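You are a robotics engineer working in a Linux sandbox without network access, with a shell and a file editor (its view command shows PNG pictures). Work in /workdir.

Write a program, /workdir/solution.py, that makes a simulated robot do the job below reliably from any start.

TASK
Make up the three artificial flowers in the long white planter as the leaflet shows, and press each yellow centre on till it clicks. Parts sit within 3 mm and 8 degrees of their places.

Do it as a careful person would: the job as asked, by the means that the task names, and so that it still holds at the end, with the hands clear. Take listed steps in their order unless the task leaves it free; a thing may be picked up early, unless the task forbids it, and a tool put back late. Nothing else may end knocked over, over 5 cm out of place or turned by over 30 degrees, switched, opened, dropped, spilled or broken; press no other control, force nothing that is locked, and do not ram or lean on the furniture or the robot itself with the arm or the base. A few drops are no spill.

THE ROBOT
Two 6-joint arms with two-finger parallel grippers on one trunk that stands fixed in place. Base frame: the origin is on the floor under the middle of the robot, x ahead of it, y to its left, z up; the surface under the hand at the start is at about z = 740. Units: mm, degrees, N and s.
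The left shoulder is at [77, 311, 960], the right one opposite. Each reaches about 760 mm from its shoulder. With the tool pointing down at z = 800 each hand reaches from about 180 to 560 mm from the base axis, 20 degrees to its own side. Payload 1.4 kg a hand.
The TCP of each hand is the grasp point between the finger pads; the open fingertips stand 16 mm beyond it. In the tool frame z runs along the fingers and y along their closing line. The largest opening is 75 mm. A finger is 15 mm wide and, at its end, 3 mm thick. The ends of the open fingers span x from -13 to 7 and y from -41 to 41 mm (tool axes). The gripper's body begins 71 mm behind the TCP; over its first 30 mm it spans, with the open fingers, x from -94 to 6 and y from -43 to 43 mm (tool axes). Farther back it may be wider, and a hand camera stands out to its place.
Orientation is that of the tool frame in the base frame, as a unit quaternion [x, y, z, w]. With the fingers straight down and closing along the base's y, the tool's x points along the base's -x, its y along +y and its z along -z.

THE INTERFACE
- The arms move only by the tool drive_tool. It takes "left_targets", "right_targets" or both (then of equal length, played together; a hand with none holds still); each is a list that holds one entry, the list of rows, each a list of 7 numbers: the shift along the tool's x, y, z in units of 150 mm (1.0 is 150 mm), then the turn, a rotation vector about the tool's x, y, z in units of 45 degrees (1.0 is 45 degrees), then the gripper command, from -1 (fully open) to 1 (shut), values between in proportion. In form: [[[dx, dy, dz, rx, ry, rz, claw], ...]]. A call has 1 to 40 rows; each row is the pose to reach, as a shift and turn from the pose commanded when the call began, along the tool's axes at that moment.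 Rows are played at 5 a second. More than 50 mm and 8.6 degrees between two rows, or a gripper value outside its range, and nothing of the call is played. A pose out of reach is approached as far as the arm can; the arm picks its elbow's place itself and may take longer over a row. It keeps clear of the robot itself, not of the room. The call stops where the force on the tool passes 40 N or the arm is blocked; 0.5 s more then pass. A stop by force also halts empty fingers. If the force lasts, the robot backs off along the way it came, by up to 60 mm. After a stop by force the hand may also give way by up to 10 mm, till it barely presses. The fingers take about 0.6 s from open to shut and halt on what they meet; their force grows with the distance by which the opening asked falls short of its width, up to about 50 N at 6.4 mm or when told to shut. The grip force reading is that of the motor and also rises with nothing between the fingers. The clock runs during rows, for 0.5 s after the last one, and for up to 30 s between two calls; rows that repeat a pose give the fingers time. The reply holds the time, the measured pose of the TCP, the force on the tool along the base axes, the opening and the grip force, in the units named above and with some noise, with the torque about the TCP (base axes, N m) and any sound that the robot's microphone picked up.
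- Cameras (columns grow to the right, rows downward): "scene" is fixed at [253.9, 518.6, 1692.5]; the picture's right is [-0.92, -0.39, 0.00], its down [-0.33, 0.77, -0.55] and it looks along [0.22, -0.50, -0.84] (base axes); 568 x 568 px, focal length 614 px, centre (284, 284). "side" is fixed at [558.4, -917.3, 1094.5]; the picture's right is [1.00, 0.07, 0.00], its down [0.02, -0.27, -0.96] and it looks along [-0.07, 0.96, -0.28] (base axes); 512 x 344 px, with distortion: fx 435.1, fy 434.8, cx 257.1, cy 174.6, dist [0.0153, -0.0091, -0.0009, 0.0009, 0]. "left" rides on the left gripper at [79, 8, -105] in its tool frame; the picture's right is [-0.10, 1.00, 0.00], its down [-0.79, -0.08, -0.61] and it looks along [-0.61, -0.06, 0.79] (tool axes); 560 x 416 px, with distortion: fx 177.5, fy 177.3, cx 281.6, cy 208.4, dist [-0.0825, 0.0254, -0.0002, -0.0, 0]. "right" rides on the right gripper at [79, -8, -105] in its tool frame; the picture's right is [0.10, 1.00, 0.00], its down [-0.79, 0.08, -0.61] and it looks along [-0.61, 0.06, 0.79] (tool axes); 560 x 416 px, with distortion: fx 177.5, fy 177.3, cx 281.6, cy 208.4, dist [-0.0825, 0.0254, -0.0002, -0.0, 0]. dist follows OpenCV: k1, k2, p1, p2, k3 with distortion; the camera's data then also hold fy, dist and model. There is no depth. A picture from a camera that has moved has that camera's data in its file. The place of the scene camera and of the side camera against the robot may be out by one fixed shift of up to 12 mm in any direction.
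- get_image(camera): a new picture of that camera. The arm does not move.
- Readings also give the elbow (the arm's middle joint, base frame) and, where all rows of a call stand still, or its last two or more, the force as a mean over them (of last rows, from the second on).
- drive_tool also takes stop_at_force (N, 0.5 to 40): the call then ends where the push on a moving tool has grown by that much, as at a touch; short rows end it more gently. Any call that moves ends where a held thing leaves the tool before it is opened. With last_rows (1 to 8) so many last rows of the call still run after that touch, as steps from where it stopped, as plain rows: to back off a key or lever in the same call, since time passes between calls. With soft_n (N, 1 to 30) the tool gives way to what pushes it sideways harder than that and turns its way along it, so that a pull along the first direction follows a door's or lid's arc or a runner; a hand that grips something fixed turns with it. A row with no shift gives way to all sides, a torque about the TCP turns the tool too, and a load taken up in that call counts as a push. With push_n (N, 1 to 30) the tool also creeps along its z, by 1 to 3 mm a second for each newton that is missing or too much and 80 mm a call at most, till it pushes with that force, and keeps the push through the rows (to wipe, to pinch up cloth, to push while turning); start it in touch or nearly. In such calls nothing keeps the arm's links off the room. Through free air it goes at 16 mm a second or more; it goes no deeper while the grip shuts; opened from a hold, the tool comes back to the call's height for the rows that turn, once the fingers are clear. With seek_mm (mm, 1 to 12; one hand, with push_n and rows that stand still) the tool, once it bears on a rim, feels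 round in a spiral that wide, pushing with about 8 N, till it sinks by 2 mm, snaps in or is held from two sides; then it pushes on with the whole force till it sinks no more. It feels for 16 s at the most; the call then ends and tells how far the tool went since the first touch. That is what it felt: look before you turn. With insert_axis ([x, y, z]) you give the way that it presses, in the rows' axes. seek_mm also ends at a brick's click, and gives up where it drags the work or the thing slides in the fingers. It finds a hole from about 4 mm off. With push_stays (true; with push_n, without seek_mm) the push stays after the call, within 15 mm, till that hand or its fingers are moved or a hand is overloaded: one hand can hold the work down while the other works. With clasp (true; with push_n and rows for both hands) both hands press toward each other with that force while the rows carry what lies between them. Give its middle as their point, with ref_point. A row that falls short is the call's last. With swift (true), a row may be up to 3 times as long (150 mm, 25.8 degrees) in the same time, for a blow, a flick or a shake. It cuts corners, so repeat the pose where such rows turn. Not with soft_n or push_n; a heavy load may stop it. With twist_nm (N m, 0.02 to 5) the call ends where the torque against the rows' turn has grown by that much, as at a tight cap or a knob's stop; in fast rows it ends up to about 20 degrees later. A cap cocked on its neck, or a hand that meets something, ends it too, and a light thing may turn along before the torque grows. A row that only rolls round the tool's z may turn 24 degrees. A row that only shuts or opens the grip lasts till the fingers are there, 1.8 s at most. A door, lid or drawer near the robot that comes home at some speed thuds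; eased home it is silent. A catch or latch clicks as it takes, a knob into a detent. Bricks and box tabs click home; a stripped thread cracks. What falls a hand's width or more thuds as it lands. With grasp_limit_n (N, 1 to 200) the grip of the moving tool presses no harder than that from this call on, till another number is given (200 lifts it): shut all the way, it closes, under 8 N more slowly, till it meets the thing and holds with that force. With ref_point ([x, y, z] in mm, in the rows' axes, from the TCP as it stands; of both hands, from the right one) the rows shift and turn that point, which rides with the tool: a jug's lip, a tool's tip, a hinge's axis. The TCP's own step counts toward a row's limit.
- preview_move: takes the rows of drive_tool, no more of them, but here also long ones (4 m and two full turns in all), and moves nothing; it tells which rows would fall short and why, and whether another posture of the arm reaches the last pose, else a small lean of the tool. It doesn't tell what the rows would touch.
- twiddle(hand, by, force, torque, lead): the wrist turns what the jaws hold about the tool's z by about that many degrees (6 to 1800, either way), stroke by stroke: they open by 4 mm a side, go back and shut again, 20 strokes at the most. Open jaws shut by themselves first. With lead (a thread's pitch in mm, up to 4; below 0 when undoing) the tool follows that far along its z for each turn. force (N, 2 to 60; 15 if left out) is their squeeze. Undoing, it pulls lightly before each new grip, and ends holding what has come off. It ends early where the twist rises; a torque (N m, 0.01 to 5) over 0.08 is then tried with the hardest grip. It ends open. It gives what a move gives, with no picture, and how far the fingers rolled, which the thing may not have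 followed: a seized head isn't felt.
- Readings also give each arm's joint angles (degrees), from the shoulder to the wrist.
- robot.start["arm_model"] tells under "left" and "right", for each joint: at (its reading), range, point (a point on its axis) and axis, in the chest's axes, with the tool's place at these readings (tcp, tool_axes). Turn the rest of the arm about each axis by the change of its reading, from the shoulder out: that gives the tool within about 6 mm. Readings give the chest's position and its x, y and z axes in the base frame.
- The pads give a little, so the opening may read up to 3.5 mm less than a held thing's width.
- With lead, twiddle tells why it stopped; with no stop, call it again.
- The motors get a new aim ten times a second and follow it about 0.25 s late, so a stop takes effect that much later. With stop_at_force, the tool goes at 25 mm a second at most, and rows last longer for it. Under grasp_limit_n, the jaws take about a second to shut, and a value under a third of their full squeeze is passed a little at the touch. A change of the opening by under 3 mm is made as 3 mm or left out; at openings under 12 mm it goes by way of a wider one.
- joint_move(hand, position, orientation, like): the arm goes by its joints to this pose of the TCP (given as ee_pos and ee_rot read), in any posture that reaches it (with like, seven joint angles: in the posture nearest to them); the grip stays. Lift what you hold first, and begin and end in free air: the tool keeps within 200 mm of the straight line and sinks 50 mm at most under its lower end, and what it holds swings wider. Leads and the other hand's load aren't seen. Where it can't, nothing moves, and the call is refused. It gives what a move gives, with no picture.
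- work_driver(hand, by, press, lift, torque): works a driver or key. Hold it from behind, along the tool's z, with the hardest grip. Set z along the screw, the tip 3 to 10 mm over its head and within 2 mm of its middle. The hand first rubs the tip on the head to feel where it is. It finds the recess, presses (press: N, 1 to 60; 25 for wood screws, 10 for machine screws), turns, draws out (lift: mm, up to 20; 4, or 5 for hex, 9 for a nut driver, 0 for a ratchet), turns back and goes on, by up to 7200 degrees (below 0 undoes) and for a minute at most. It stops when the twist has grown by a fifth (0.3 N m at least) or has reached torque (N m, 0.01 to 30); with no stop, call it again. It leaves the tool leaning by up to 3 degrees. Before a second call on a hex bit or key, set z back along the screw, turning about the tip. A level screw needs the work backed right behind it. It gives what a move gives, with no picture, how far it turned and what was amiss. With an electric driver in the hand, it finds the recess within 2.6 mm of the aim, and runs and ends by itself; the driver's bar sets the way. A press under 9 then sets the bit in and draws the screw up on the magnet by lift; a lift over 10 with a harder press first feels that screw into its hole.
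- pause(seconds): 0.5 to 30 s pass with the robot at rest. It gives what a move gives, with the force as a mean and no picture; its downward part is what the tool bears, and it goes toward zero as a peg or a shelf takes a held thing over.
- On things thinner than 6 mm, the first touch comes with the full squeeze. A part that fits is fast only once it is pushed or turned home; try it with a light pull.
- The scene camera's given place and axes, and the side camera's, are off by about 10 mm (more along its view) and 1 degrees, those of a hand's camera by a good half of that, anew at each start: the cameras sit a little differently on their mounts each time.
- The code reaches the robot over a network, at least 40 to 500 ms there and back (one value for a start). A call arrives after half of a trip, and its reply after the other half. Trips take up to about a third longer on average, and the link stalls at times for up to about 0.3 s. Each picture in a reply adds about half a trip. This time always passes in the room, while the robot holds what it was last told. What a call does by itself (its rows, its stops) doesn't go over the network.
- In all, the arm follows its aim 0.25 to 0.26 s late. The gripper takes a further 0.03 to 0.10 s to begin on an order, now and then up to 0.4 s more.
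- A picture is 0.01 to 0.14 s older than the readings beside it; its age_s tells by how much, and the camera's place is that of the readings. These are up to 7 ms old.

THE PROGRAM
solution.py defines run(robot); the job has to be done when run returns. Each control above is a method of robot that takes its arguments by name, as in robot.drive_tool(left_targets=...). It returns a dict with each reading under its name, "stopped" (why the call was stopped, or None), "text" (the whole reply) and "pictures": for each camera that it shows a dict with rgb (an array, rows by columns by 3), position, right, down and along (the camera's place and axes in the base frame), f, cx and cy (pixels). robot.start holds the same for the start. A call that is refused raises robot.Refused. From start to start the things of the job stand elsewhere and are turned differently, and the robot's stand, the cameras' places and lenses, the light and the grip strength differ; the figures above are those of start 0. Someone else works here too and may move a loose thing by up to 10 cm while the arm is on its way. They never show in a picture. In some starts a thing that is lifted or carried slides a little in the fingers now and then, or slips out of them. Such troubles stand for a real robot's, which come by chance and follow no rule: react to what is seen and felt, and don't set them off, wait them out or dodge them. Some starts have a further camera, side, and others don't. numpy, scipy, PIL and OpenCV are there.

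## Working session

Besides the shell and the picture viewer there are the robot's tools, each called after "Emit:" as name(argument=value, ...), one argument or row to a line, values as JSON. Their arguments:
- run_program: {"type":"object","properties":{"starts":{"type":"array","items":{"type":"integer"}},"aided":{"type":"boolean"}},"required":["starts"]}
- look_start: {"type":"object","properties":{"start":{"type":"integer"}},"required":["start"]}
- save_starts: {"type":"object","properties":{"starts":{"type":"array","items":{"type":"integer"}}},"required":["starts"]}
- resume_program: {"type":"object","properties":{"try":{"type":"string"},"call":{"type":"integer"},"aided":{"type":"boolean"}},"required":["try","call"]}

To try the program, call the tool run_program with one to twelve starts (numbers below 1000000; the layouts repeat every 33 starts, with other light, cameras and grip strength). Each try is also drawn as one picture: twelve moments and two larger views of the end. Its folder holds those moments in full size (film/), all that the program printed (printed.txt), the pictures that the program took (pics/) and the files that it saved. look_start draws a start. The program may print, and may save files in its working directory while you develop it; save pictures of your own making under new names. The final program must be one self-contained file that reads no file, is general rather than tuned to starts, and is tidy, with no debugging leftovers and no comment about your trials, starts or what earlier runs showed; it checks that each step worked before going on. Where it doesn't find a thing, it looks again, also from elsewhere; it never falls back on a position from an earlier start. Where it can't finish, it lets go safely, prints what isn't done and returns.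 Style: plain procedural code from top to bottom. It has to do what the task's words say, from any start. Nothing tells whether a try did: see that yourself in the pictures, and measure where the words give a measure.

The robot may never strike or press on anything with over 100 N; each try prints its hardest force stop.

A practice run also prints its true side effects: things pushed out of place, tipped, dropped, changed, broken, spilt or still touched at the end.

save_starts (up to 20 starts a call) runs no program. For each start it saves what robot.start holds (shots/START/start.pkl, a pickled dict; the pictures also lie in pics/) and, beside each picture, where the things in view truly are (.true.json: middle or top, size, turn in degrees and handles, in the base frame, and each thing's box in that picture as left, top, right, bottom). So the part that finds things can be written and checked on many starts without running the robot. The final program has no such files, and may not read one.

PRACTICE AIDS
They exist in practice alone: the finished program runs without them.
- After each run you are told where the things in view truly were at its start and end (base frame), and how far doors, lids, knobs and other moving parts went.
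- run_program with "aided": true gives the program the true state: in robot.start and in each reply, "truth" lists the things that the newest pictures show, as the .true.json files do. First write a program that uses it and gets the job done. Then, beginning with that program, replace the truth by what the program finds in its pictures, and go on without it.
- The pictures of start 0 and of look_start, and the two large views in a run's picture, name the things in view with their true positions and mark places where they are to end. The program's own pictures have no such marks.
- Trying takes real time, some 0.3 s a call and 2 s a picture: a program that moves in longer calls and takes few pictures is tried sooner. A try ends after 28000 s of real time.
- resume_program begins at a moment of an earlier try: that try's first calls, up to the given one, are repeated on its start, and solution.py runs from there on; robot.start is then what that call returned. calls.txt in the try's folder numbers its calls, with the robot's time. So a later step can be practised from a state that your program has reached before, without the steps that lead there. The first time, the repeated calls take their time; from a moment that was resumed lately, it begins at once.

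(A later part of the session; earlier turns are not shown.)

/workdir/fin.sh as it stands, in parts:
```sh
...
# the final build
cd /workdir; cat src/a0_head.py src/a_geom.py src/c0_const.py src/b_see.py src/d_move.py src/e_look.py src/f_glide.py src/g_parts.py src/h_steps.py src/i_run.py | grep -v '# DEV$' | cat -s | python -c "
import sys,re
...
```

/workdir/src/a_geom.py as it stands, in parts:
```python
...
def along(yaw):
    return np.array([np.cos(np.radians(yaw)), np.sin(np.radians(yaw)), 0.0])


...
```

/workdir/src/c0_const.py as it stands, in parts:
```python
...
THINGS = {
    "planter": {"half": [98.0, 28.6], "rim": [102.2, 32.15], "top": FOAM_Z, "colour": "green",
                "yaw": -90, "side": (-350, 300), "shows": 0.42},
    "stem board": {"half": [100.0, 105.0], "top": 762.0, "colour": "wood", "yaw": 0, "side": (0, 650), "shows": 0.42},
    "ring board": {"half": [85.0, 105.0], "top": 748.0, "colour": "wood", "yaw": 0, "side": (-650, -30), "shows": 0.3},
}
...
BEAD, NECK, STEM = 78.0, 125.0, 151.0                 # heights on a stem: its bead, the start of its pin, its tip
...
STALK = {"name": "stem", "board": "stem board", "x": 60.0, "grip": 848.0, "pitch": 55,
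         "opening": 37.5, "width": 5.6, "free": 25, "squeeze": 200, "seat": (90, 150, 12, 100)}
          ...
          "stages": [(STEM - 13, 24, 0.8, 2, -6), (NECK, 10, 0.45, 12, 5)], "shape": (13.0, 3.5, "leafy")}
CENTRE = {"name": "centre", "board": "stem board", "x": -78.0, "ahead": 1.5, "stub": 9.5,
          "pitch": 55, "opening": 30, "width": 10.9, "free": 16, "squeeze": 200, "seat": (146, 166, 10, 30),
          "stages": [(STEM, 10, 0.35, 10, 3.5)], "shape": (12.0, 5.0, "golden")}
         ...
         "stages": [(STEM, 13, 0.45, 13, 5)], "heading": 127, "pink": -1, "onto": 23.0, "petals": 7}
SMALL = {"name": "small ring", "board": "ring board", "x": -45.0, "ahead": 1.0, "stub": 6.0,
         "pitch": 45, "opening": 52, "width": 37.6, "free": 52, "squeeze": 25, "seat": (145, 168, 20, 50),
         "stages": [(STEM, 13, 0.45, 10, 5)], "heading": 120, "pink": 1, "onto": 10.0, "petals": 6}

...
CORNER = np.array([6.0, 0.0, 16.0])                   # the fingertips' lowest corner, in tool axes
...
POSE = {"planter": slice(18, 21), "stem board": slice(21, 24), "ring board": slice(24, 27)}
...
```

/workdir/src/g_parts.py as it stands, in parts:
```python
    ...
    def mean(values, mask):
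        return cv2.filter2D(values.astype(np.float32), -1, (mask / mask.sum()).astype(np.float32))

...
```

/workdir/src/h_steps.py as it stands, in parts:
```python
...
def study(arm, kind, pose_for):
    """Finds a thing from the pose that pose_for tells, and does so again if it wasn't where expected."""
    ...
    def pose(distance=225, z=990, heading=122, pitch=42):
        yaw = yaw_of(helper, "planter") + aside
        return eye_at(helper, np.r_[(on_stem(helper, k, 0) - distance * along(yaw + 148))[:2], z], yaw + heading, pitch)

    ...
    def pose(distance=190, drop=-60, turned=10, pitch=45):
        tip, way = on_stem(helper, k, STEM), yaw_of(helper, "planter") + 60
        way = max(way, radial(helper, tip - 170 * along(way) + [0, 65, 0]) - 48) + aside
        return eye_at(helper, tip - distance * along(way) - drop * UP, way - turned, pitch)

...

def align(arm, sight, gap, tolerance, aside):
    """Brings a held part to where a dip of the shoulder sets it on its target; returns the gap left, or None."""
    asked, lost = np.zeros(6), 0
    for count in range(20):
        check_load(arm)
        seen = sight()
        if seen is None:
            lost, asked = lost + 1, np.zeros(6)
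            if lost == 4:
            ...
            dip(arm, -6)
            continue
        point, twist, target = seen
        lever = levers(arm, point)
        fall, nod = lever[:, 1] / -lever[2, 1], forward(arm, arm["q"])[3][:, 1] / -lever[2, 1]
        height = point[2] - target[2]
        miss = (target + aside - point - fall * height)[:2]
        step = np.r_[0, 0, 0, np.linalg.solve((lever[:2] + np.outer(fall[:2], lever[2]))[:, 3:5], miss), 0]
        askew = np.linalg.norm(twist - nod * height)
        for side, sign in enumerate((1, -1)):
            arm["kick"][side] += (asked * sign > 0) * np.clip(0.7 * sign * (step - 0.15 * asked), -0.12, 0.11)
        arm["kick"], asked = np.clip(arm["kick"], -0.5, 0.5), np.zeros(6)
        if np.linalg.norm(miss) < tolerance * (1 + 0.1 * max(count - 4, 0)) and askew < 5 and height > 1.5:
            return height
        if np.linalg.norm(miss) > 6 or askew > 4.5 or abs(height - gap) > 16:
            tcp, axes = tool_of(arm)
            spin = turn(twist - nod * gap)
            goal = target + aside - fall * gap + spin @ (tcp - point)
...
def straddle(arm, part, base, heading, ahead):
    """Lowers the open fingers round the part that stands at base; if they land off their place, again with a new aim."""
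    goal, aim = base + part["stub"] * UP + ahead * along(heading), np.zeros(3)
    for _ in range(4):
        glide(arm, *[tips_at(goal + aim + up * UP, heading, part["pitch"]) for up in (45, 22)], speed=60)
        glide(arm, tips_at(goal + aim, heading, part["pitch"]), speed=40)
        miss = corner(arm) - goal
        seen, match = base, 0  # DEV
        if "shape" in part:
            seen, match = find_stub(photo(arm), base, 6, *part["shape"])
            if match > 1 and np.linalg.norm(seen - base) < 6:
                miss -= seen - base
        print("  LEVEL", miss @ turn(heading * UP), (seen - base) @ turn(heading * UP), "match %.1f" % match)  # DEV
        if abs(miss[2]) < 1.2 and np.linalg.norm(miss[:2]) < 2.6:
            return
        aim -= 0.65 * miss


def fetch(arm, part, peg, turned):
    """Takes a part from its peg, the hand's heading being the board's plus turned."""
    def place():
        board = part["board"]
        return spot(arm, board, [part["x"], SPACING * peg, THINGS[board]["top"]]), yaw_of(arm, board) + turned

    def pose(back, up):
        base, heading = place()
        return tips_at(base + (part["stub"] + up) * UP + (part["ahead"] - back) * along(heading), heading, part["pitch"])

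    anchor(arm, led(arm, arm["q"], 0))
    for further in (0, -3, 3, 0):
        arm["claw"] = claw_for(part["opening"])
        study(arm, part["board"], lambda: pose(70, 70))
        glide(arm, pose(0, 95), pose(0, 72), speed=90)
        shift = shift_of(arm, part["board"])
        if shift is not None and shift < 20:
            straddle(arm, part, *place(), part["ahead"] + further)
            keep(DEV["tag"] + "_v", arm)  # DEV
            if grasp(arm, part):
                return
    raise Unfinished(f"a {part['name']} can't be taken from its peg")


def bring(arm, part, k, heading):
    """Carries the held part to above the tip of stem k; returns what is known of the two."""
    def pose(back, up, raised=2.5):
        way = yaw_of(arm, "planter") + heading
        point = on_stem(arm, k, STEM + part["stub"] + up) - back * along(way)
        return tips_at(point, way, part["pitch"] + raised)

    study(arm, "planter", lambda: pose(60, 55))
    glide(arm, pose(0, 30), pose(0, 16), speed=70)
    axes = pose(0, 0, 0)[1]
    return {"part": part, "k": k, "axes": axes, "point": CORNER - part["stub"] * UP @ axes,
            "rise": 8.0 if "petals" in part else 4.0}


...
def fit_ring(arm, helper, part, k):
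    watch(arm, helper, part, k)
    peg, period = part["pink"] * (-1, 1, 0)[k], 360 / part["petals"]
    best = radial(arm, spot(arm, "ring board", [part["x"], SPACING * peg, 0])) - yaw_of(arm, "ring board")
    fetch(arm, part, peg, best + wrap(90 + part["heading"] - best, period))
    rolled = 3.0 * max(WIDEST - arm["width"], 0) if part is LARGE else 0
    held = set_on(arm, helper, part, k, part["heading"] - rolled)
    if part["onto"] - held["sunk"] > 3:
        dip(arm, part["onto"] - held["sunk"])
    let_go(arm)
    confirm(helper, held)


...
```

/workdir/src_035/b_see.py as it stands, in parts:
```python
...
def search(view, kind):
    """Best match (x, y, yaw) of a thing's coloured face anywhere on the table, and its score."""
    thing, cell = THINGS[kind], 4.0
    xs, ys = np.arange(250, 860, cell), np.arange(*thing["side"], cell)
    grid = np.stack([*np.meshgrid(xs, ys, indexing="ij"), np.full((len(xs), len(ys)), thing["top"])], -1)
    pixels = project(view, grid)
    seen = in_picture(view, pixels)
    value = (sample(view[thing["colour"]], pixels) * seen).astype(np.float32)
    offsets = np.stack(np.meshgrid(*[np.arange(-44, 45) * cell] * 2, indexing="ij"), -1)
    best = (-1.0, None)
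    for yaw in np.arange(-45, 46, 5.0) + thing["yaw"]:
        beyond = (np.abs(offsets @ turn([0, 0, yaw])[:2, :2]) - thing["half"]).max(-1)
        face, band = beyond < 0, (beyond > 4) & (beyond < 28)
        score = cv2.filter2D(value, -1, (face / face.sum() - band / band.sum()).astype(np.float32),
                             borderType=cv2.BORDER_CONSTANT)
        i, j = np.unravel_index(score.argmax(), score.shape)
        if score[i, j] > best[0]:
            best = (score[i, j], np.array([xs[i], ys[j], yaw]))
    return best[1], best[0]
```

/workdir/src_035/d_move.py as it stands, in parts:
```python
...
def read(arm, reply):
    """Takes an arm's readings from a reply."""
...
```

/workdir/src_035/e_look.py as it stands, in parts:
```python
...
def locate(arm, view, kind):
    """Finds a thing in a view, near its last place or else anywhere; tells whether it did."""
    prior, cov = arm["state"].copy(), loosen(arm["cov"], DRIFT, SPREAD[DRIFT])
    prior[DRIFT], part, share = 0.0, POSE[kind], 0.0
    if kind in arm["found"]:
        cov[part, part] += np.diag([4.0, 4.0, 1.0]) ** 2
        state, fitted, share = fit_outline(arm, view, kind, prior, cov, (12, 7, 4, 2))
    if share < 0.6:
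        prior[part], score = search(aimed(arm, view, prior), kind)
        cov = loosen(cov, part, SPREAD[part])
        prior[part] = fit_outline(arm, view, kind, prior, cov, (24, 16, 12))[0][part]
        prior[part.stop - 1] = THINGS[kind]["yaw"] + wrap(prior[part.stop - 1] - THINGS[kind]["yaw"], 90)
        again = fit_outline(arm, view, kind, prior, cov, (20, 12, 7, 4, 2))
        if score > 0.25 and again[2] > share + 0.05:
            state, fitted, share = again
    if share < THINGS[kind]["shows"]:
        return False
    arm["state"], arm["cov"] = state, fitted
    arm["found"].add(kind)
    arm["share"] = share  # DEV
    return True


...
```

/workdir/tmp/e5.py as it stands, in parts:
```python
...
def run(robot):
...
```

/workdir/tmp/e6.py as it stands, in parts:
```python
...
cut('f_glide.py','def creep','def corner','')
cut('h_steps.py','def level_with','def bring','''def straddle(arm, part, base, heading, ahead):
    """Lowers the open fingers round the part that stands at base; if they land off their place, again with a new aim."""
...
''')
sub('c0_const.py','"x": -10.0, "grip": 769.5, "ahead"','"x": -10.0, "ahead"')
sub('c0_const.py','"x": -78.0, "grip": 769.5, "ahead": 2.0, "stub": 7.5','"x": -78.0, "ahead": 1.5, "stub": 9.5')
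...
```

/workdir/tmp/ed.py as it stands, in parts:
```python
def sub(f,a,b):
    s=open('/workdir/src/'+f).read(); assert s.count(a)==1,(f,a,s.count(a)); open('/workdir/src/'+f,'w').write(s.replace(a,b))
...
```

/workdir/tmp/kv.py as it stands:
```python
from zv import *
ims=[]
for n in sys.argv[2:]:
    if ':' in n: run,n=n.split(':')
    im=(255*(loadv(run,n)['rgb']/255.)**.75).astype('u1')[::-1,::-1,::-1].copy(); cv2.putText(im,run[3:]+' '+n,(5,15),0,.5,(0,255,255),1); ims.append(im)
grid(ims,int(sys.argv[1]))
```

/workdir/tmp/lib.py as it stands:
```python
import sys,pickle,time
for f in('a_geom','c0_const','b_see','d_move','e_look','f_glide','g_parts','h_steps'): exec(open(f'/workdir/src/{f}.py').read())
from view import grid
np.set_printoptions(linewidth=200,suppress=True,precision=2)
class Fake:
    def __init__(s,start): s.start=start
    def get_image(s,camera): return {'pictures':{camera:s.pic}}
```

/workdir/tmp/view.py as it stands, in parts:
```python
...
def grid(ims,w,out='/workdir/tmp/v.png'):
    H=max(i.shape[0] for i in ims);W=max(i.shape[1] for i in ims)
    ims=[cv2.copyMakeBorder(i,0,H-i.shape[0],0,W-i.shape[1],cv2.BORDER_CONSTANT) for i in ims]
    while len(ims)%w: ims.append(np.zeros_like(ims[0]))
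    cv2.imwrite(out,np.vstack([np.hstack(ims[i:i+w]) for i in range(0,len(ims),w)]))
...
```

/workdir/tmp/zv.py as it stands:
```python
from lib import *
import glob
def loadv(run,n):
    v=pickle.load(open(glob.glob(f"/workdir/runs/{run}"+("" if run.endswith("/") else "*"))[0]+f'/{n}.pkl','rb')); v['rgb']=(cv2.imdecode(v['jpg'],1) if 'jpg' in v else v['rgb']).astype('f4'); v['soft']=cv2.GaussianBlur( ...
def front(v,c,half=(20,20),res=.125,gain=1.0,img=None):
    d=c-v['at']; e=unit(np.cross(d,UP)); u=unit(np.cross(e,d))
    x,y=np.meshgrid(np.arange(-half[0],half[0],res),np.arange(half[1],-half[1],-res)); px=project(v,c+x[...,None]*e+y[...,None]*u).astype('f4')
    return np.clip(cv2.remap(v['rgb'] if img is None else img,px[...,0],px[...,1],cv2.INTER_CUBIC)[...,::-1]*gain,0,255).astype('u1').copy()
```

```bash
cd /workdir/tmp; python kv.py 2 038_start150/:s2_loc14 038_start153/:Y0_loc53 038_start161/:Y0_loc55 036_start150/:Y2_loc62; grep -B3 -A6 "planter False" ../runs/038_start150/out.txt ../runs/038_start153/out.txt ../runs/038_start161/out.txt | cut -d- -f2- | cut -c1-150 | grep -E "locate|NOTE|====="
```

```text
  locate left stem board True 0.84 [591.3 286.6  12.1] [-0.   0.4  0.3  0.2 -0.   0. ]
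  NOTE shift s0 left planter None
  locate left planter True 0.98 [579.8 -64.  -80.6] [ 0.  -0.5 -0.4 -0.3  0.2 -0.1]
  locate left planter True 0.95 [556.7 -62.7 -81.2] [-0.   0.5  0.1 -0.  -0.2  0. ]
  NOTE shift s0 left planter 23.14020824655745
  locate left planter True 0.95 [556.2 -63.1 -81.1] [-0.   0.3  0.2  0.1 -0.   0. ]
  locate right planter True 0.97 [539.4 -60.6 -80.5] [-0.   0.2 -0.1 -0.   0.   0.1]
  NOTE shift Y0 left planter None
  locate left planter True 0.89 [540.8 -72.4 -88.5] [-0.2 -0.5 -0.4 -0.2 -0.  -0. ]
  locate left planter True 0.94 [537.7 -73.  -87.8] [-0.   0.  -0.   0.   0.  -0.1]
  NOTE shift Y0 left planter None
  locate left planter True 0.87 [547.4 -34.8 -98.7] [-0.  -0.4 -0.3 -0.3  0.  -0. ]
  locate left planter True 0.85 [544.1 -33.6 -98.2] [ 0.  -0.  -0.1 -0.  -0.  -0.1]
```

View /workdir/tmp/v.png

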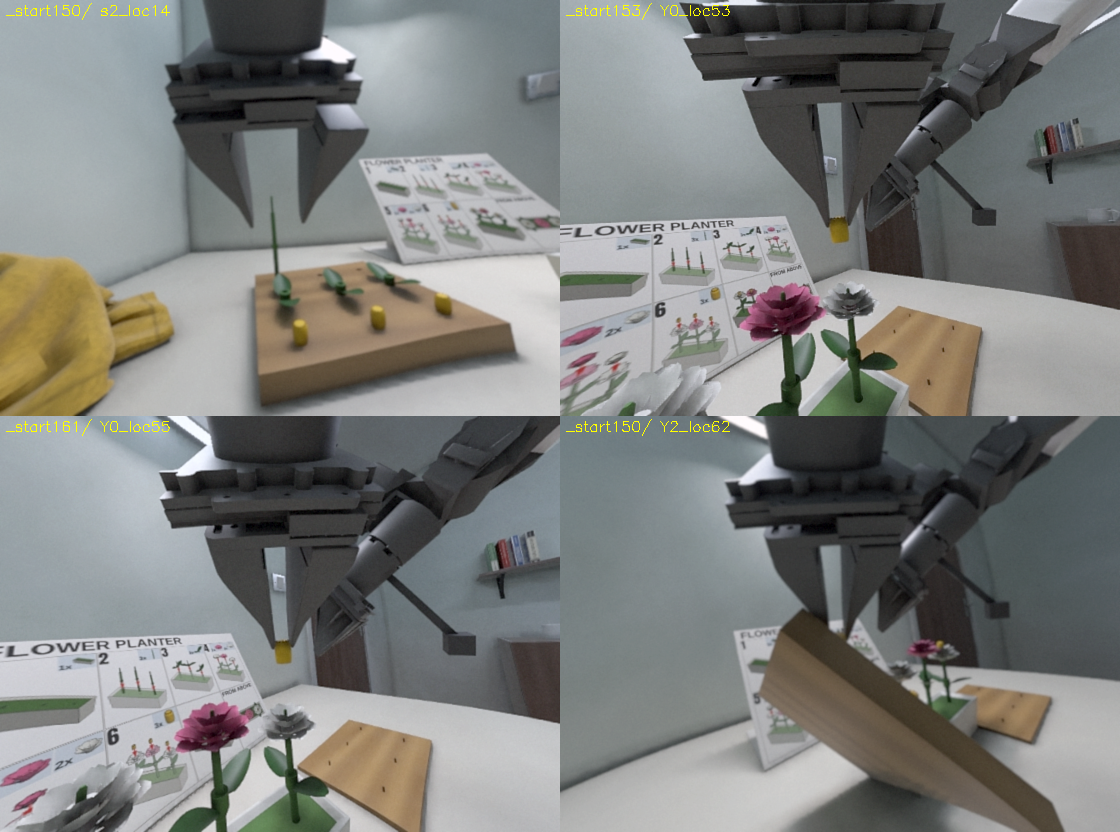

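```bash
cd /workdir; awk "/^===== S1/,/^END S1|UNFINISHED/" runs/038_start160/out.txt | cut -c1-170 | head -30; sed -n '552,558p' runs/038_start160/calls.txt | cut -c1-420; cat tmp/lay.py | head -30
```

```text
===== S1 call 535 t 840.8
CHECKPOINT S1 call 535 t 840.8
  locate left planter True 0.88 [553.9 -45.9 -78.1] [-0.1 -0.1  0.   0.1  0.1 -0.2]
  locate right ring board True 1.00 [ 542.3 -330.4    5. ] [ 0.  -0.2 -0.1  0.2  0.2 -0.3]
  locate right ring board True 0.84 [ 543.1 -330.4    4.7] [ 0.  -0.   0.  -0.   0.1 -0. ]
  LEVEL [-1.1 -0.9 -1. ] [0. 0. 0.] match 0.0
  claw 0 37.3 (481 -260 757 y96 t0) stem(568 -112 829 y65 t0) -> (481 -261 758 y95 t4) stem(568 -112 829 y65 t0)
  lift 25.0 [ 2.7  0.4 26.2] w 37.3 (484 -260 784 y95 t4) stem(568 -112 829 y65 t0)
  locate right planter True 0.93 [570.8 -42.6 -79.2] [ 0.1  0.1  0.  -0.3  0.3 -0.3]
  !! 555 drive_tool stopped in row 9 (right hand): the held thing left the tool; the commanded pose is now the measured one None
UNFINISHED S1 a small ring has slipped out of the fingers
552 874.1 s get_image
553 879.4 s drive_tool
554 879.8 s get_image
555 883.3 s drive_tool
556 884.5 s joint_move
557 884.8 s get_image
558 885.3 s get_image
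from zv import *
import json
def layout(s):
    T={}
    for f in glob.glob(f'/workdir/shots/{s}/pics/*.true.json'):
        for t in json.load(open(f))['things']: T[(t['name'],tuple(t['centre']))]=t
    T=list(T.values()); g=lambda n:[t for t in T if n in t['name']]
    p=g('planter')[0]; c=g('collar'); r=g('large petal')
    cy=c[0]['yaw']; cm=np.mean([t['centre'] for t in c],0)+10*along(cy)
    ry=r[0]['yaw']-90; rm=np.mean([t['centre'] for t in r],0)-42.5*along(ry)
    return {'planter':np.r_[p['centre'][:2],p['yaw']],'stem board':np.r_[cm[:2],cy],'ring board':np.r_[rm[:2],ry]}
LAY=[layout(s) for s in range(33)]
ST=[pickle.load(open(f'/workdir/shots/{s}/start.pkl','rb')) for s in range(33)]
ARMS=[{h:make_arm(Fake({k:v for k,v in st.items()}),h) for h in('left','right')} for st in ST]
del ST
CORNER=np.array([6.,0,16])
def feas(arm,point,h,pitch):
    A=attitude(h,pitch); q,m=inverse(arm,point-A@CORNER,A,[radial(arm,point),40,90,10,90,0.]); return q,m
```

```bash
cd /workdir; cat > tmp/t92.py <<'E'
import glob,re,collections,numpy as np
S=collections.defaultdict(list)
for d in sorted(glob.glob('/workdir/runs/03[3-8]_start*')):
    tag='pre'
    try: L=open(d+'/out.txt').read().split('\n')
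    except: continue
    for l in L:
        if l.startswith('====='): tag=l.split()[1]
        m=re.match(r'\s+1 miss \[\s*(\S+)\s+(\S+)\s*\] h (\S+)',l)
        if m: S[tag].append([float(x) for x in m.groups()])
for k in sorted(S):
    v=np.array(S[k]); print(k,len(v),'miss',v[:,:2].mean(0).round(1),v[:,:2].std(0).round(1),'h',np.sort(v[:,2])[[0,1,2,len(v)//2,-2,-1]])
E
python tmp/t92.py
```

```text
C0 26 miss [-2.1  3.9] [1.6 1.6] h [19.8 22.4 23.6 29.  41.5 41.6]
C1 26 miss [-3.8  6.9] [1.2 1.9] h [24.7 25.  25.1 27.8 30.3 30.7]
C2 26 miss [-1.2  0.5] [2.1 2.5] h [22.8 23.9 24.2 26.2 29.6 30.1]
L0 26 miss [-5.6  0.7] [1.4 1.8] h [ 9.3  9.9 10.2 12.5 16.  19. ]
L1 26 miss [-7.8 -3.5] [1.6 2.5] h [ 9.9 10.1 10.2 13.1 15.9 16.5]
L2 26 miss [-5.4 -1.8] [1.5 1.7] h [11.4 11.6 11.8 13.5 16.1 18.2]
S0 26 miss [-5.9 -1. ] [1.4 1.5] h [12.1 12.1 12.2 15.4 18.1 19.4]
S1 22 miss [-6.4 -2.2] [1.3 2.6] h [13.  13.4 13.5 15.9 18.8 22. ]
S2 25 miss [-5.5 -4. ] [1.8 1.4] h [10.1 11.2 11.3 15.3 17.4 20.9]
Y0 21 miss [-5.2  5. ] [1.5 1.9] h [ 9.4  9.8  9.9 14.  18.  25.6]
Y1 17 miss [-5.9  5.4] [1.6 2.1] h [11.1 11.6 13.3 15.6 19.6 21.2]
Y2 18 miss [-3.2  0.7] [1.7 1.3] h [ 9.8 11.8 12.  14.1 18.  18.9]
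s0 27 miss [-2.8  1.1] [1.6 2. ] h [ 2.2  4.3  4.4  8.5 14.1 26.4]
s1 27 miss [-0.7  2.6] [1.8 3.1] h [ 4.3  5.8  6.4  8.8 12.6 12.7]
s2 27 miss [0.6 0.1] [1.7 1.4] h [ 5.2  5.4  5.7  8.4 11.3 12.3]
```

```bash
cd /workdir/tmp; ls ../runs/038_start160/pics | tail -8; python - <<'E'
from zv import *
import glob
P=sorted(glob.glob('/workdir/runs/038_start160/pics/*.png'))[-4:]
print(P)
ims=[(255*(cv2.imread(p)/255.)**.75).astype('u1')[::-1,::-1].copy() for p in P]
grid(ims,2)
for n in('S1_fa','S1_fw','L1_y','S2_y'):
    v=loadv('038_start160/',n); print(n,[(t['name'][:10],t['centre'],t['tilt']) for t in v['truth'] if abs(t['centre'][1]+45)<30 ])
E
tail -30 ../runs/038_start160/printed.txt; grep -E "^END|MISS" ../runs/038_start160/out.txt
```

```text
604_left.json
604_left.png
606_right.json
606_right.png
609_right.json
609_right.png
610_left.json
610_left.png
['/workdir/runs/038_start160/pics/604_left.png', '/workdir/runs/038_start160/pics/606_right.png', '/workdir/runs/038_start160/pics/609_right.png', '/workdir/runs/038_start160/pics/610_left.png']
S1_fa [('flower pla', [555.0, -44.0, 770.0], 0), ('flower ste', [557.0, -43.0, 850.0], 2), ('leaf colla', [557.0, -43.0, 859.0], 2), ('large peta', [559.0, -42.0, 908.0], 10), ('small peta', [575.0, -45.0, 921.0], 35)]
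S1_fw [('flower pla', [555.0, -44.0, 770.0], 0), ('flower ste', [557.0, -43.0, 850.0], 2), ('leaf colla', [557.0, -43.0, 859.0], 2), ('large peta', [559.0, -42.0, 908.0], 10), ('small peta', [575.0, -45.0, 921.0], 35)]
L1_y [('flower pla', [555.0, -44.0, 770.0], 0), ('flower ste', [555.0, -44.0, 849.0], 0), ('leaf colla', [554.0, -44.0, 859.0], 0), ('large peta', [554.0, -44.0, 907.0], 0)]
S2_y [('flower pla', [555.0, -44.0, 770.0], 0), ('flower ste', [555.0, -44.0, 849.0], 0), ('leaf colla', [554.0, -44.0, 859.0], 0), ('large peta', [554.0, -44.0, 907.0], 0)]
END s0 t 98.7 st(0 0 0 t0) P(555 -44 y-79)
END s1 t 153.6 st(-1 0 0 t0) P(555 -44 y-79)
END s2 t 202.4 st(-1 0 0 t0) P(555 -44 y-79)
END C0 t 297.5 st(0 0 0 t0) co(0 1 0 y1 t0) P(555 -44 y-79)
END C1 t 384.5 st(0 0 0 t0) co(-1 0 0 y0 t0) P(555 -44 y-79)
END C2 t 461.0 st(0 -1 0 t0) co(-1 0 0 y1 t0) P(555 -44 y-79)
END L0 t 540.1 st(0 1 0 t0) co(0 1 0 y1 t0) la(-1 1 0 y-1 t0) P(555 -44 y-79)
END L2 t 610.6 st(0 0 0 t0) co(-1 0 0 y1 t0) la(-1 0 0 y-1 t0) P(555 -44 y-79)
END L1 t 685.8 st(0 0 0 t0) co(-1 0 0 y0 t0) la(-1 0 0 y0 t0) P(555 -44 y-79)
END S0 t 769.6 st(0 1 0 t0) co(0 1 0 y1 t0) la(-1 1 0 y-1 t0) sm(0 0 0 y-2 t0) P(555 -44 y-79)
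END S2 t 840.8 st(0 0 0 t0) co(-1 0 0 y1 t0) la(-1 0 0 y-1 t0) sm(-1 0 0 y-2 t0) P(555 -44 y-79)
```

View /workdir/tmp/v.png

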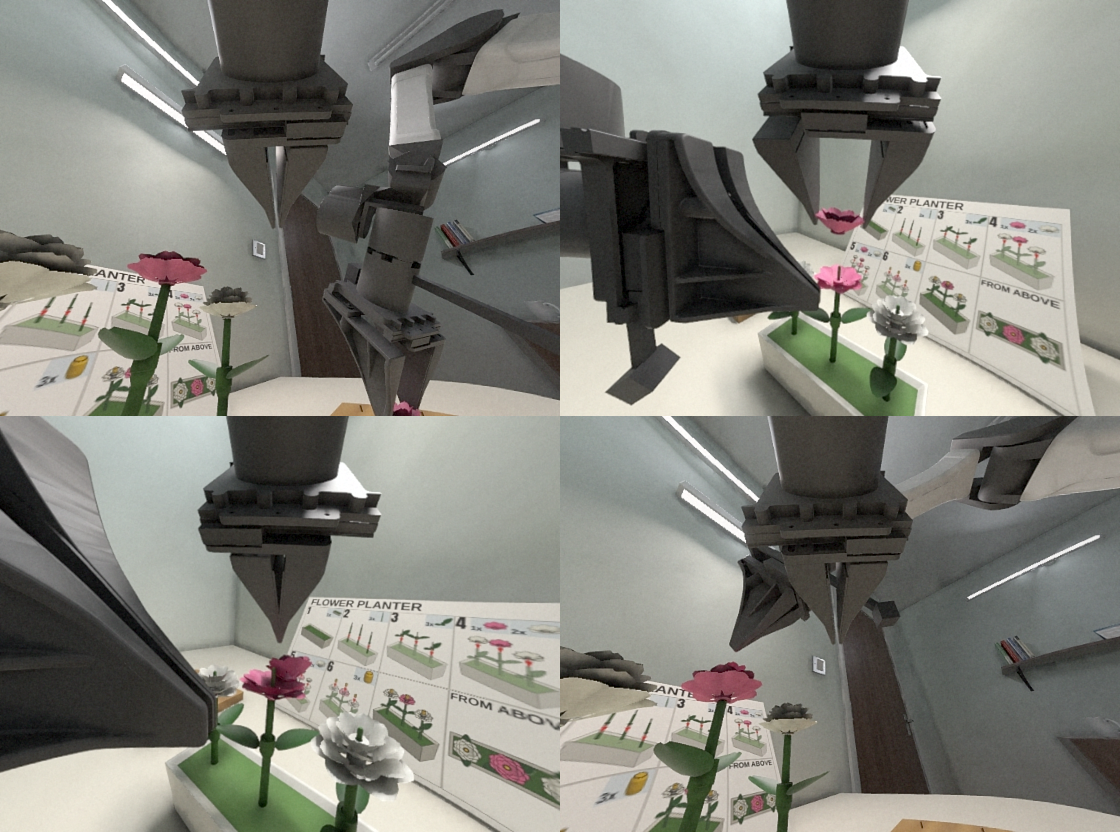

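```bash
cd /workdir; grep -l "left the tool" runs/*/out.txt; for d in runs/*start136; do echo "## $d"; awk "/^===== S1/,/^END S1|UNFINISHED/" $d/out.txt | cut -c1-150 | grep -v CHECK| head -16; done; grep -h -B4 "left the tool" runs/0[0-2]*/out.txt | cut -c1-150 | head -40
```

```text
runs/032_start109/out.txt
runs/036_start136/out.txt
runs/036_start150/out.txt
runs/038_start153/out.txt
runs/038_start160/out.txt
## runs/034_start136
===== S1 call 492 t 686.9
  locate left planter True 0.88 [527.2 -24.7 -91.7] [-0.1 -0.2 -0.1  0.   0.1 -0.2]
  locate right ring board True 0.78 [ 563.5 -310.7   -0.7] [-0.1  0.   0.1  0.3 -0.3  0.4]
  locate right ring board True 0.97 [ 563.  -311.    -0.6] [-0.   0.1  0.1  0.2 -0.1  0.2]
  claw 0 37.3 (499 -243 757 y89 t0) stem(528 -101 829 y59 t0) -> (499 -243 757 y89 t0) stem(528 -101 829 y59 t0)
  lift 25.0 [ 2.1 -0.3 25.9] w 37.3 (501 -243 783 y89 t0) stem(528 -101 829 y59 t0)
  locate right planter True 0.80 [557.3 -20.7 -93.4] [ 0.  -0.1 -0.1 -0.   0.  -0. ]
    1 miss [-9.2 -8.3] h 16.8 twist [-1.4  2.8  0.1] stems 0.76 0.94 match 0.7 neck 11.2 3.61 side 3.1 -1.1 (539 -23 945 y87 t3)
    2 NOT SEEN stems 0.91 0.92 match 0.44 neck 11.2 1.00 (531 -33 934 y87 t1) stem(531 -31 849 y57 t0)
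  dip -6.0 [-0.1  0.3  5.6] (532 -33 940 y87 t1) stem(531 -31 849 y57 t0)
    3 miss [-1.7  2.1] h 10.9 twist [-0.7  1.   0. ] stems 0.91 0.92 match 0.63 neck 11.2 1.00 (532 -33 940 y87 t1)
    4 miss [0.1 0.3] h 10.3 twist [-1.1  0.6 -0.4] stems 0.90 0.92 match 0.57 neck 11.2 1.00 (530 -31 939 y87 t0)
  aligned 10.301124249831219
  dip 20.3 [ -1.4   0.3 -19.5] (529 -32 920 y87 t2) stem(530 -31 850 y57 t1)
  THREAD S1 9.216032125049423 sights 4
  claw 46.6 46.3 (529 -32 920 y87 t2) stem(530 -31 850 y57 t1) -> (530 -32 917 y87 t0) stem(531 -31 849 y57 t0)
## runs/035_start136
## runs/036_start136
===== S1 call 516 t 700.9
  locate left planter True 0.87 [527.5 -26.1 -92.3] [-0.1 -0.1 -0.  -0.1  0.2 -0.2]
  locate right ring board True 0.78 [ 562.4 -306.8    0.6] [-0.1  0.   0.1  0.3 -0.4  0.5]
  locate right ring board True 0.96 [ 561.9 -306.9    0.8] [-0.   0.1  0.1  0.2 -0.1  0.2]
  creep -1.7 [ 1.2 -0.1  2.1] calls 8
  claw 0 37.0 (497 -240 757 y90 t0) stem(528 -102 829 y58 t0) -> (498 -241 757 y90 t1) stem(528 -102 829 y58 t0)
  !! 538 drive_tool stopped in row 6 (right hand): the held thing left the tool; the commanded pose is now the measured one None
  lift 25.0 [ 2.9  0.1 26.7] w 10.1 (519 -230 759 y39 t42) stem(528 -102 829 y58 t0)
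  NOTE grasp failed S1
  locate right ring board True 0.80 [ 562.  -307.6    0.6] [ 0.   0.1  0.1  0.2 -0.4  0.4]
  locate right ring board True 0.94 [ 561.8 -307.5    0.7] [-0.   0.1  0.1  0.2 -0.1  0.2]
  claw 0 0.0 (519 -230 759 y39 t42) stem(528 -102 829 y58 t0) -> (519 -230 759 y39 t42) stem(528 -102 829 y58 t0)
  claw 52 51.7 (519 -230 759 y39 t42) stem(528 -102 829 y58 t0) -> (519 -230 759 y39 t42) stem(528 -102 829 y58 t0)
  lift 25.0 [ 2.8 -0.8 25.8] w 51.7 (519 -230 759 y39 t42) stem(528 -102 829 y58 t0)
  NOTE grasp failed S1
  locate right ring board True 0.74 [ 562.4 -308.3    0.5] [ 0.   0.   0.1  0.2 -0.2  0.2]
## runs/037_start136
## runs/038_start136
===== S1 call 533 t 742.5
  locate left planter True 0.90 [529.  -28.2 -92. ] [-0.1 -0.2 -0.   0.   0.1 -0.2]
  locate right ring board True 0.76 [ 562.8 -308.7   -0.4] [-0.   0.   0.1  0.3 -0.4  0.5]
  locate right ring board True 0.94 [ 562.9 -308.6   -0.2] [-0.   0.1  0.1  0.2 -0.1  0.2]
  LEVEL [-2.  -0.6 -1.7] [0. 0. 0.] match 0.0
  LEVEL [-0.5  1.2 -0. ] [0. 0. 0.] match 0.0
  claw 0 36.1 (499 -240 757 y90 t0) stem(528 -102 829 y57 t0) -> (500 -240 758 y92 t9) stem(528 -102 829 y57 t0)
  lift 25.0 [ 2.2 -0.2 25.8] w 33.8 (502 -239 782 y93 t14) stem(528 -102 829 y57 t0)
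  locate right planter True 0.76 [558.2 -21.5 -93.4] [ 0.  -0.1 -0.  -0.   0.  -0. ]
    1 NOT SEEN stems 0.82 0.92 match 0.46 neck 12.0 1.94 side 2.9 -2.9 (538 -24 943 y88 t21) stem(531 -32 849 y58 t0)
  dip -6.0 [-0.1  0.1  3.6] (539 -24 946 y88 t21) stem(531 -32 849 y58 t0)
    2 NOT SEEN stems 0.77 0.93 match 0.43 neck 11.8 2.17 (539 -24 946 y88 t21) stem(531 -32 849 y58 t0)
  dip -6.0 [0.4 0.1 2.9] (539 -24 950 y88 t21) stem(531 -32 849 y58 t0)
    3 NOT SEEN stems 0.73 0.92 match 0.38 neck 12.2 2.11 (539 -24 950 y88 t21) stem(531 -32 849 y58 t0)
  dip -6.0 [ 0.2 -0.5  7. ] (539 -24 956 y87 t21) stem(531 -32 849 y58 t0)
    4 NOT SEEN stems 0.66 0.93 match 0.41 neck 13.2 2.34 (539 -24 956 y87 t21) stem(531 -32 849 y58 t0)awk: fatal: cannot open file `runs/037_start136/out.txt' for reading: No such file or directory
```

```bash
cd /workdir; for r in 032_start109 036_start150 038_start153; do echo "## $r"; grep -B7 -A2 "left the tool" runs/$r/out.txt | cut -c1-150; done; cat tmp/t84.py; cd tmp; python t84.py S | head -60
```

```text
## 032_start109
  lift 25.0 [ 3.3 -2.8 27.4] w 21.8 (540 13 839 y-5 t0) stem(540 13 829 y52 t0)
END C2 t 316.9 st(0 0 0 t0) co(0 0 0 y2 t0) P(531 -56 y-97)
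===== L0 call 225 t 316.9
CHECKPOINT L0 call 225 t 316.9
  locate left planter True 0.94 [547.6 -60.1 -97.4] [-0.1 -0.1  0.   0.1  0.2 -0.2]
  locate right ring board True 0.55 [ 539.3 -331.4    3.8] [ 0.   0.3  0.3  0.3 -0.4  0.4]
  locate right ring board False 0.55 [ 539.3 -331.4    3.8] [ 0.   0.3  0.3  0.3 -0.4  0.4]
  !! 236 drive_tool stopped in row 2 (right hand): the held thing left the tool; the commanded pose is now the measured one None
  claw 0 15.3 (568 -251 757 y92 t11) stem(522 -126 829 y52 t0) -> (575 -238 758 y104 t17) stem(522 -126 829 y52 t0)
  claw 66 65.9 (573 -230 756 y103 t0) stem(522 -126 829 y52 t0) -> (573 -230 756 y103 t0) stem(522 -126 829 y52 t0)
## 036_start150
  locate left stem board True 0.74 [588.1 285.8  11.3] [ 0.   0.1  0.1  0.  -0.3  0.4]
  LEVEL -1.9 -4.2 match 1.61 side 4.1
  creep -4.2 [2.3 1.3 4.6] calls 6
  claw 0 10.5 (493 328 771 y111 t7) stem(530 10 829 y65 t0) -> (493 330 771 y111 t7) stem(530 10 829 y65 t0)
  lift 25.0 [-10.9  -1.5  10.8] w 10.4 (482 329 781 y111 t6) stem(530 10 829 y65 t0)
  locate left planter False 0.74 [553.9 -59.9 -80.2] [ 0.   0.1  0.1  0.  -0.3  0.4]
  NOTE shift Y2 left planter None
  !! 671 drive_tool stopped in row 8 (left hand): the held thing left the tool; the commanded pose is now the measured one thud, thud
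  locate left planter True 0.83 [ 581.2 -158.5  -87.6] [-0.  -0.5 -0.5 -0.3  0.  -0. ]
  locate left planter True 0.84 [ 570.  -154.5  -87. ] [-0.   0.1 -0.1 -0.1 -0.1  0.1]
## 038_start153
  lift 30.0 [ 2.6  0.3 32.6] w 29.8 (477 346 771 y117 t4) stem(521 5 829 y55 t0)
  NOTE grasp failed Y2
  locate left stem board True 1.00 [571.3 286.7   5.6] [ 0.1 -0.1 -0.   0.2 -0.4  0.3]
  locate left stem board True 0.83 [571.8 287.2   5.8] [ 0.  -0.1  0.   0.1 -0.3  0.4]
  LEVEL [1.7 4.1 1.8] [-0.2 -4.  -0.2] match 4.2
  LEVEL [-0.9  1.2 -0.2] [-0.1 -3.2  0. ] match 4.4
  claw 0 9.9 (477 346 771 y117 t4) stem(521 5 829 y55 t0) -> (477 346 771 y116 t5) stem(521 5 829 y55 t0)
  !! 644 drive_tool stopped in row 4 (left hand): the held thing left the tool; the commanded pose is now the measured one None
  lift 25.0 [ 4.1 -0.1 28.2] w 0.0 (468 344 771 y119 t5) stem(521 5 829 y55 t0)
  NOTE grasp failed Y2
import glob,re,sys,numpy as np
R=[]
for f in sorted(glob.glob('/workdir/runs/03[68]_start*/out.txt')):
    for b in open(f).read().split('===== ')[1:]:
        tag=b[:2]
        if tag[0]!=sys.argv[1]: continue
        k=int(tag[1]); seat={'S':897,'L':887}[tag[0]]+20*(k==1)
        th=re.findall(r'THREAD \S+ (\S+)',b); m=re.search(r'claw (52|64.4) \S+ \((\S+) (\S+) (\S+) ',b.split('THREAD')[-1]) if th else None
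        lv=re.findall(r'LEVEL \[(.*?)\]',b); w=re.search(r'lift 25.0 \[.*?\] w (\S+) \(\S+ \S+ \S+ y(\S+) t(\S+)\)',b); t1=re.search(r' 1 (miss|NOT).* t(\d+)\)',b)
        if m and th[-1]!='None': R.append((float(th[-1]),int(m[4])-seat))
        if lv and w: print(f[23:26],tag,' '.join(lv[-1].split()),'w',w[1],'t',w[3],t1 and t1[2],end=' | ')
    if '038' in f: print()
R=np.array(R); print(R.mean(0),R.std(0),(R.sum(1)).mean(),R.sum(1).std(),np.sort(R[:,1]),np.sort(R[:,0]).round(0))
136 S0 -1. -0. -2.5 w 37.4 t 1 2 | 136 S2 0.2 0.1 0.7 w 37.0 t 2 3 | 136 S1 -0.5 1.2 -0. w 33.8 t 14 0 | 
146 S0 -0.7 1.4 0.1 w 37.2 t 1 5 | 146 S2 -0.6 -0.2 0.1 w 37.2 t 1 2 | 146 S1 -0.7 -0.5 -0.7 w 37.4 t 2 3 | 
150 S0 0.1 -0.7 -0.4 w 37.4 t 0 2 | 150 S2 -1.6 -0.3 -0.3 w 38.0 t 3 4 | 150 S1 0.2 -0.6 0.7 w 37.3 t 1 2 | 
153 S0 -0.2 1.1 -0.5 w 37.6 t 2 2 | 153 S2 -0.9 0.4 0.2 w 37.4 t 0 2 | 153 S1 0.6 -0.8 0.4 w 37.2 t 0 2 | 
154 S0 -0.1 0.3 -0.4 w 37.2 t 1 2 | 154 S2 -0.5 1.2 -0.3 w 37.4 t 1 3 | 154 S1 -0.1 0.4 0.4 w 37.2 t 1 3 | 

157 S0 -1. -0.4 -0.6 w 37.5 t 1 2 | 157 S2 2.7 1.9 2.9 w 37.0 t 0 2 | 157 S1 -1.2 0.1 -0.5 w 37.5 t 1 2 | 
158 S0 0.8 0.7 0.5 w 37.1 t 1 2 | 158 S2 -0.3 1.1 -0.8 w 37.8 t 3 4 | 158 S1 -0.8 -0.2 -0.7 w 37.4 t 0 5 | 
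160 S0 -1.3 1. -0.9 w 37.5 t 1 3 | 160 S2 -0.2 0.1 0.6 w 37.0 t 1 2 | 160 S1 -1.1 -0.9 -1. w 37.3 t 4 None | 
161 S0 1.1 -1.4 -0.3 w 37.1 t 1 3 | 161 S2 -1.7 -1.3 0. w 37.1 t 1 3 | 161 S1 0.7 -0.1 0.3 w 37.1 t 0 3 | 
[9.44085556 6.39215686] [1.71625991 1.82658399] 15.833012424841545 1.4792136438235637 [ 3.  3.  3.  3.  4.  4.  4.  4.  5.  5.  5.  5.  5.  5.  6.  6.  6.  6.
  6.  6.  6.  6.  6.  6.  6.  6.  6.  6.  6.  7.  7.  7.  7.  7.  7.  7.
  7.  8.  8.  8.  8.  8.  8.  8.  9.  9.  9.  9. 10. 10. 10.] [ 6.  6.  7.  7.  7.  7.  7.  7.  7.  8.  8.  8.  8.  8.  8.  8.  9.  9.
  9.  9.  9.  9.  9.  9.  9.  9. 10. 10. 10. 10. 10. 10. 10. 10. 11. 11.
 11. 11. 11. 11. 11. 11. 11. 12. 12. 12. 12. 12. 12. 12. 12.]
```

```bash
cd /workdir/tmp; cat > t93.py <<'E'
from zv import *
ims=[]
for n in sys.argv[2:]:
    if ':' in n: run,n=n.split(':')
    try: v=loadv(run+'/',n)
    except Exception as e: continue
    c=v['tcp']+v['tool']@CORNER
    im=front(v,c,(32,20),.16); im=(255*(im/255.)**.7).astype('u1')
    cv2.putText(im,run[-3:]+' '+n,(5,15),0,.5,(0,255,255),1); ims.append(im)
grid(ims,int(sys.argv[1]))
E
python t93.py 4 038_start136:S1_v S1_p S0_v S0_p 038_start160:S1_v S1_p S2_v S2_p 038_start161:S1_v S1_p 038_start158:S1_v S1_p 038_start154:S1_v S1_p 038_start150:S2_v S2_p
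```

```text
(no output)
```

View /workdir/tmp/v.png

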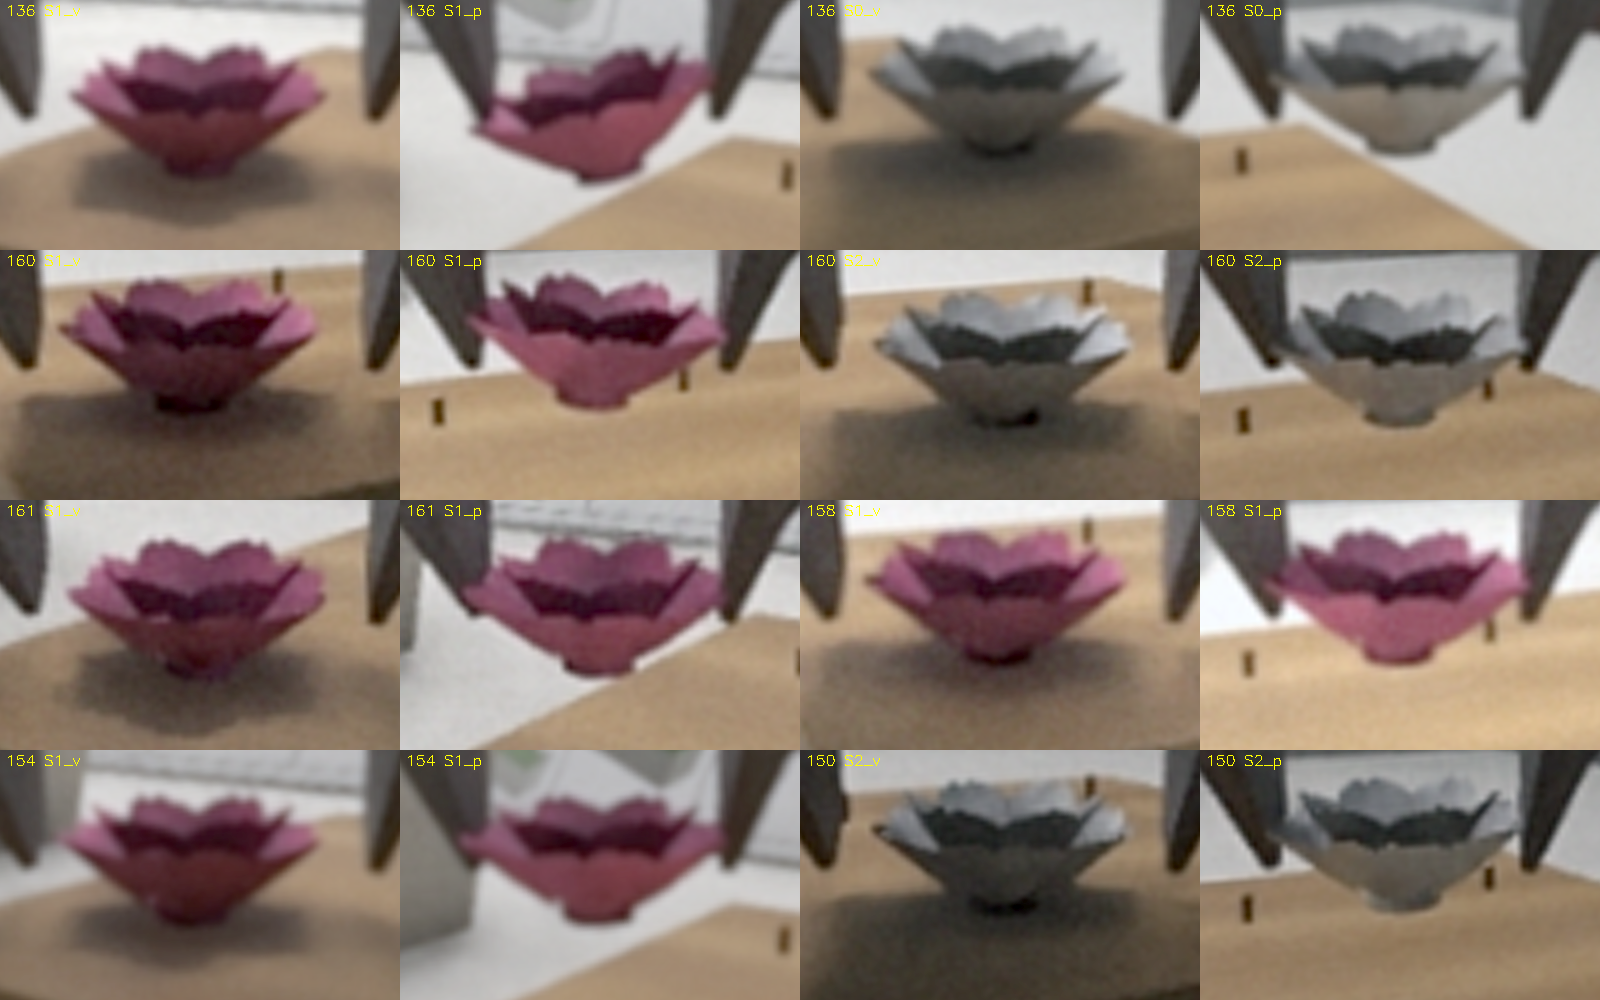

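```bash
cd /workdir; cp -r src src_038; cd tmp; cat > e1.py <<'E'
from ed import *
sub('c0_const.py','"x": -78.0, "ahead": 1.5, "stub": 9.5,','"x": -78.0, "ahead": 0.0, "stub": 8.3,')
sub('c0_const.py','"width": 10.9, "free": 16,','"width": 10.9, "free": 15,')
sub('c0_const.py','"x": -45.0, "ahead": 1.0, "stub": 6.0,','"x": -45.0, "ahead": 1.0, "stub": 4.3,')
sub('c0_const.py','[(STEM, 13, 0.45, 10, 5)], "heading": 120, "pink": 1, "onto": 10.0','[(STEM, 13, 0.45, 8.5, 4.5)], "heading": 120, "pink": 1, "onto": 6.5')
sub('h_steps.py','''    if part["onto"] - held["sunk"] > 3:''','''    if abs(part["onto"] - held["sunk"]) > 2:''')
sub('h_steps.py','''        if abs(miss[2]) < 1.2 and np.linalg.norm(miss[:2]) < 2.6:
            return''','''        strict = 0.7 if part is CENTRE else 1.0
        if abs(miss[2]) < 1.2 * strict and abs(miss @ along(heading)) < 2.2 * strict and np.linalg.norm(miss[:2]) < 2.8:
            return''')
sub('h_steps.py','for further in (0, -3, 3, 0):','for further in (0, -1.5, 0, -1.5):')
sub('h_steps.py','study(arm, "planter", lambda: pose(60, 55))','study(arm, "planter", lambda: pose(100 if part is CENTRE else 60, 55))')
sub('h_steps.py','def align(arm, sight, gap, tolerance, aside):','def align(arm, sight, gap, tolerance, aside):')
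sub('h_steps.py','''        askew = np.linalg.norm(twist - nod * height)
''','''        askew = np.linalg.norm(twist - nod * height) * (2 if arm["load"]["part"] is STALK and count < 8 else 1)
''')
sub('b_see.py','''        score = cv2.filter2D(value, -1, (face / face.sum() - band / band.sum()).astype(np.float32),
                             borderType=cv2.BORDER_CONSTANT)
''','''        score = spread(value, face) - spread(value, band) - 0.6 * spread(seen - value, face)
''')
sub('b_see.py','''    thing, cell = THINGS[kind], 4.0
''','''    def spread(values, mask):
        return cv2.filter2D(values, -1, (mask / mask.sum()).astype(np.float32), borderType=cv2.BORDER_CONSTANT)

    thing, cell = THINGS[kind], 4.0
''')
sub('e_look.py','if share < 0.6:','if share < 0.75:')
sub('e_look.py','if score > 0.25 and again[2] > share + 0.05:','if score > 0.12 and again[2] > share + 0.1:')
E
python e1.py; cat > t94.py <<'E'
from zv import *
import collections
R=collections.defaultdict(list)
for f in sorted(glob.glob('/workdir/runs/038_start1[45]*/[CLSY]?_v.pkl'))+sorted(glob.glob('/workdir/runs/03[68]_start*/[LS]?_loc*.pkl')):
    run,n=f.split('/')[-2:]; v=loadv(run+'/',n[:-4])
    if '_v' in n: continue
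    p=v['state'][POSE['ring board']]; q=v['state'][POSE['planter']]
    a,s=search(v,'ring board'); b,t=search(v,'planter')
    print(run,n,p,a,'%.2f'%s,'|',q,b,'%.2f'%t)
E
python t94.py
```

```text
036_start134 S0_loc41.pkl [ 523.1  -332.62    4.8 ] [ 522. -322.    5.] 0.03 | [556.62 -46.07 -99.78] [ 526. -138. -110.] 0.21
036_start136 S0_loc41.pkl [ 563.07 -309.64    0.57] [ 562. -302.    0.] 0.06 | [557.65 -24.22 -93.19] [ 538. -122. -100.] 0.24
```

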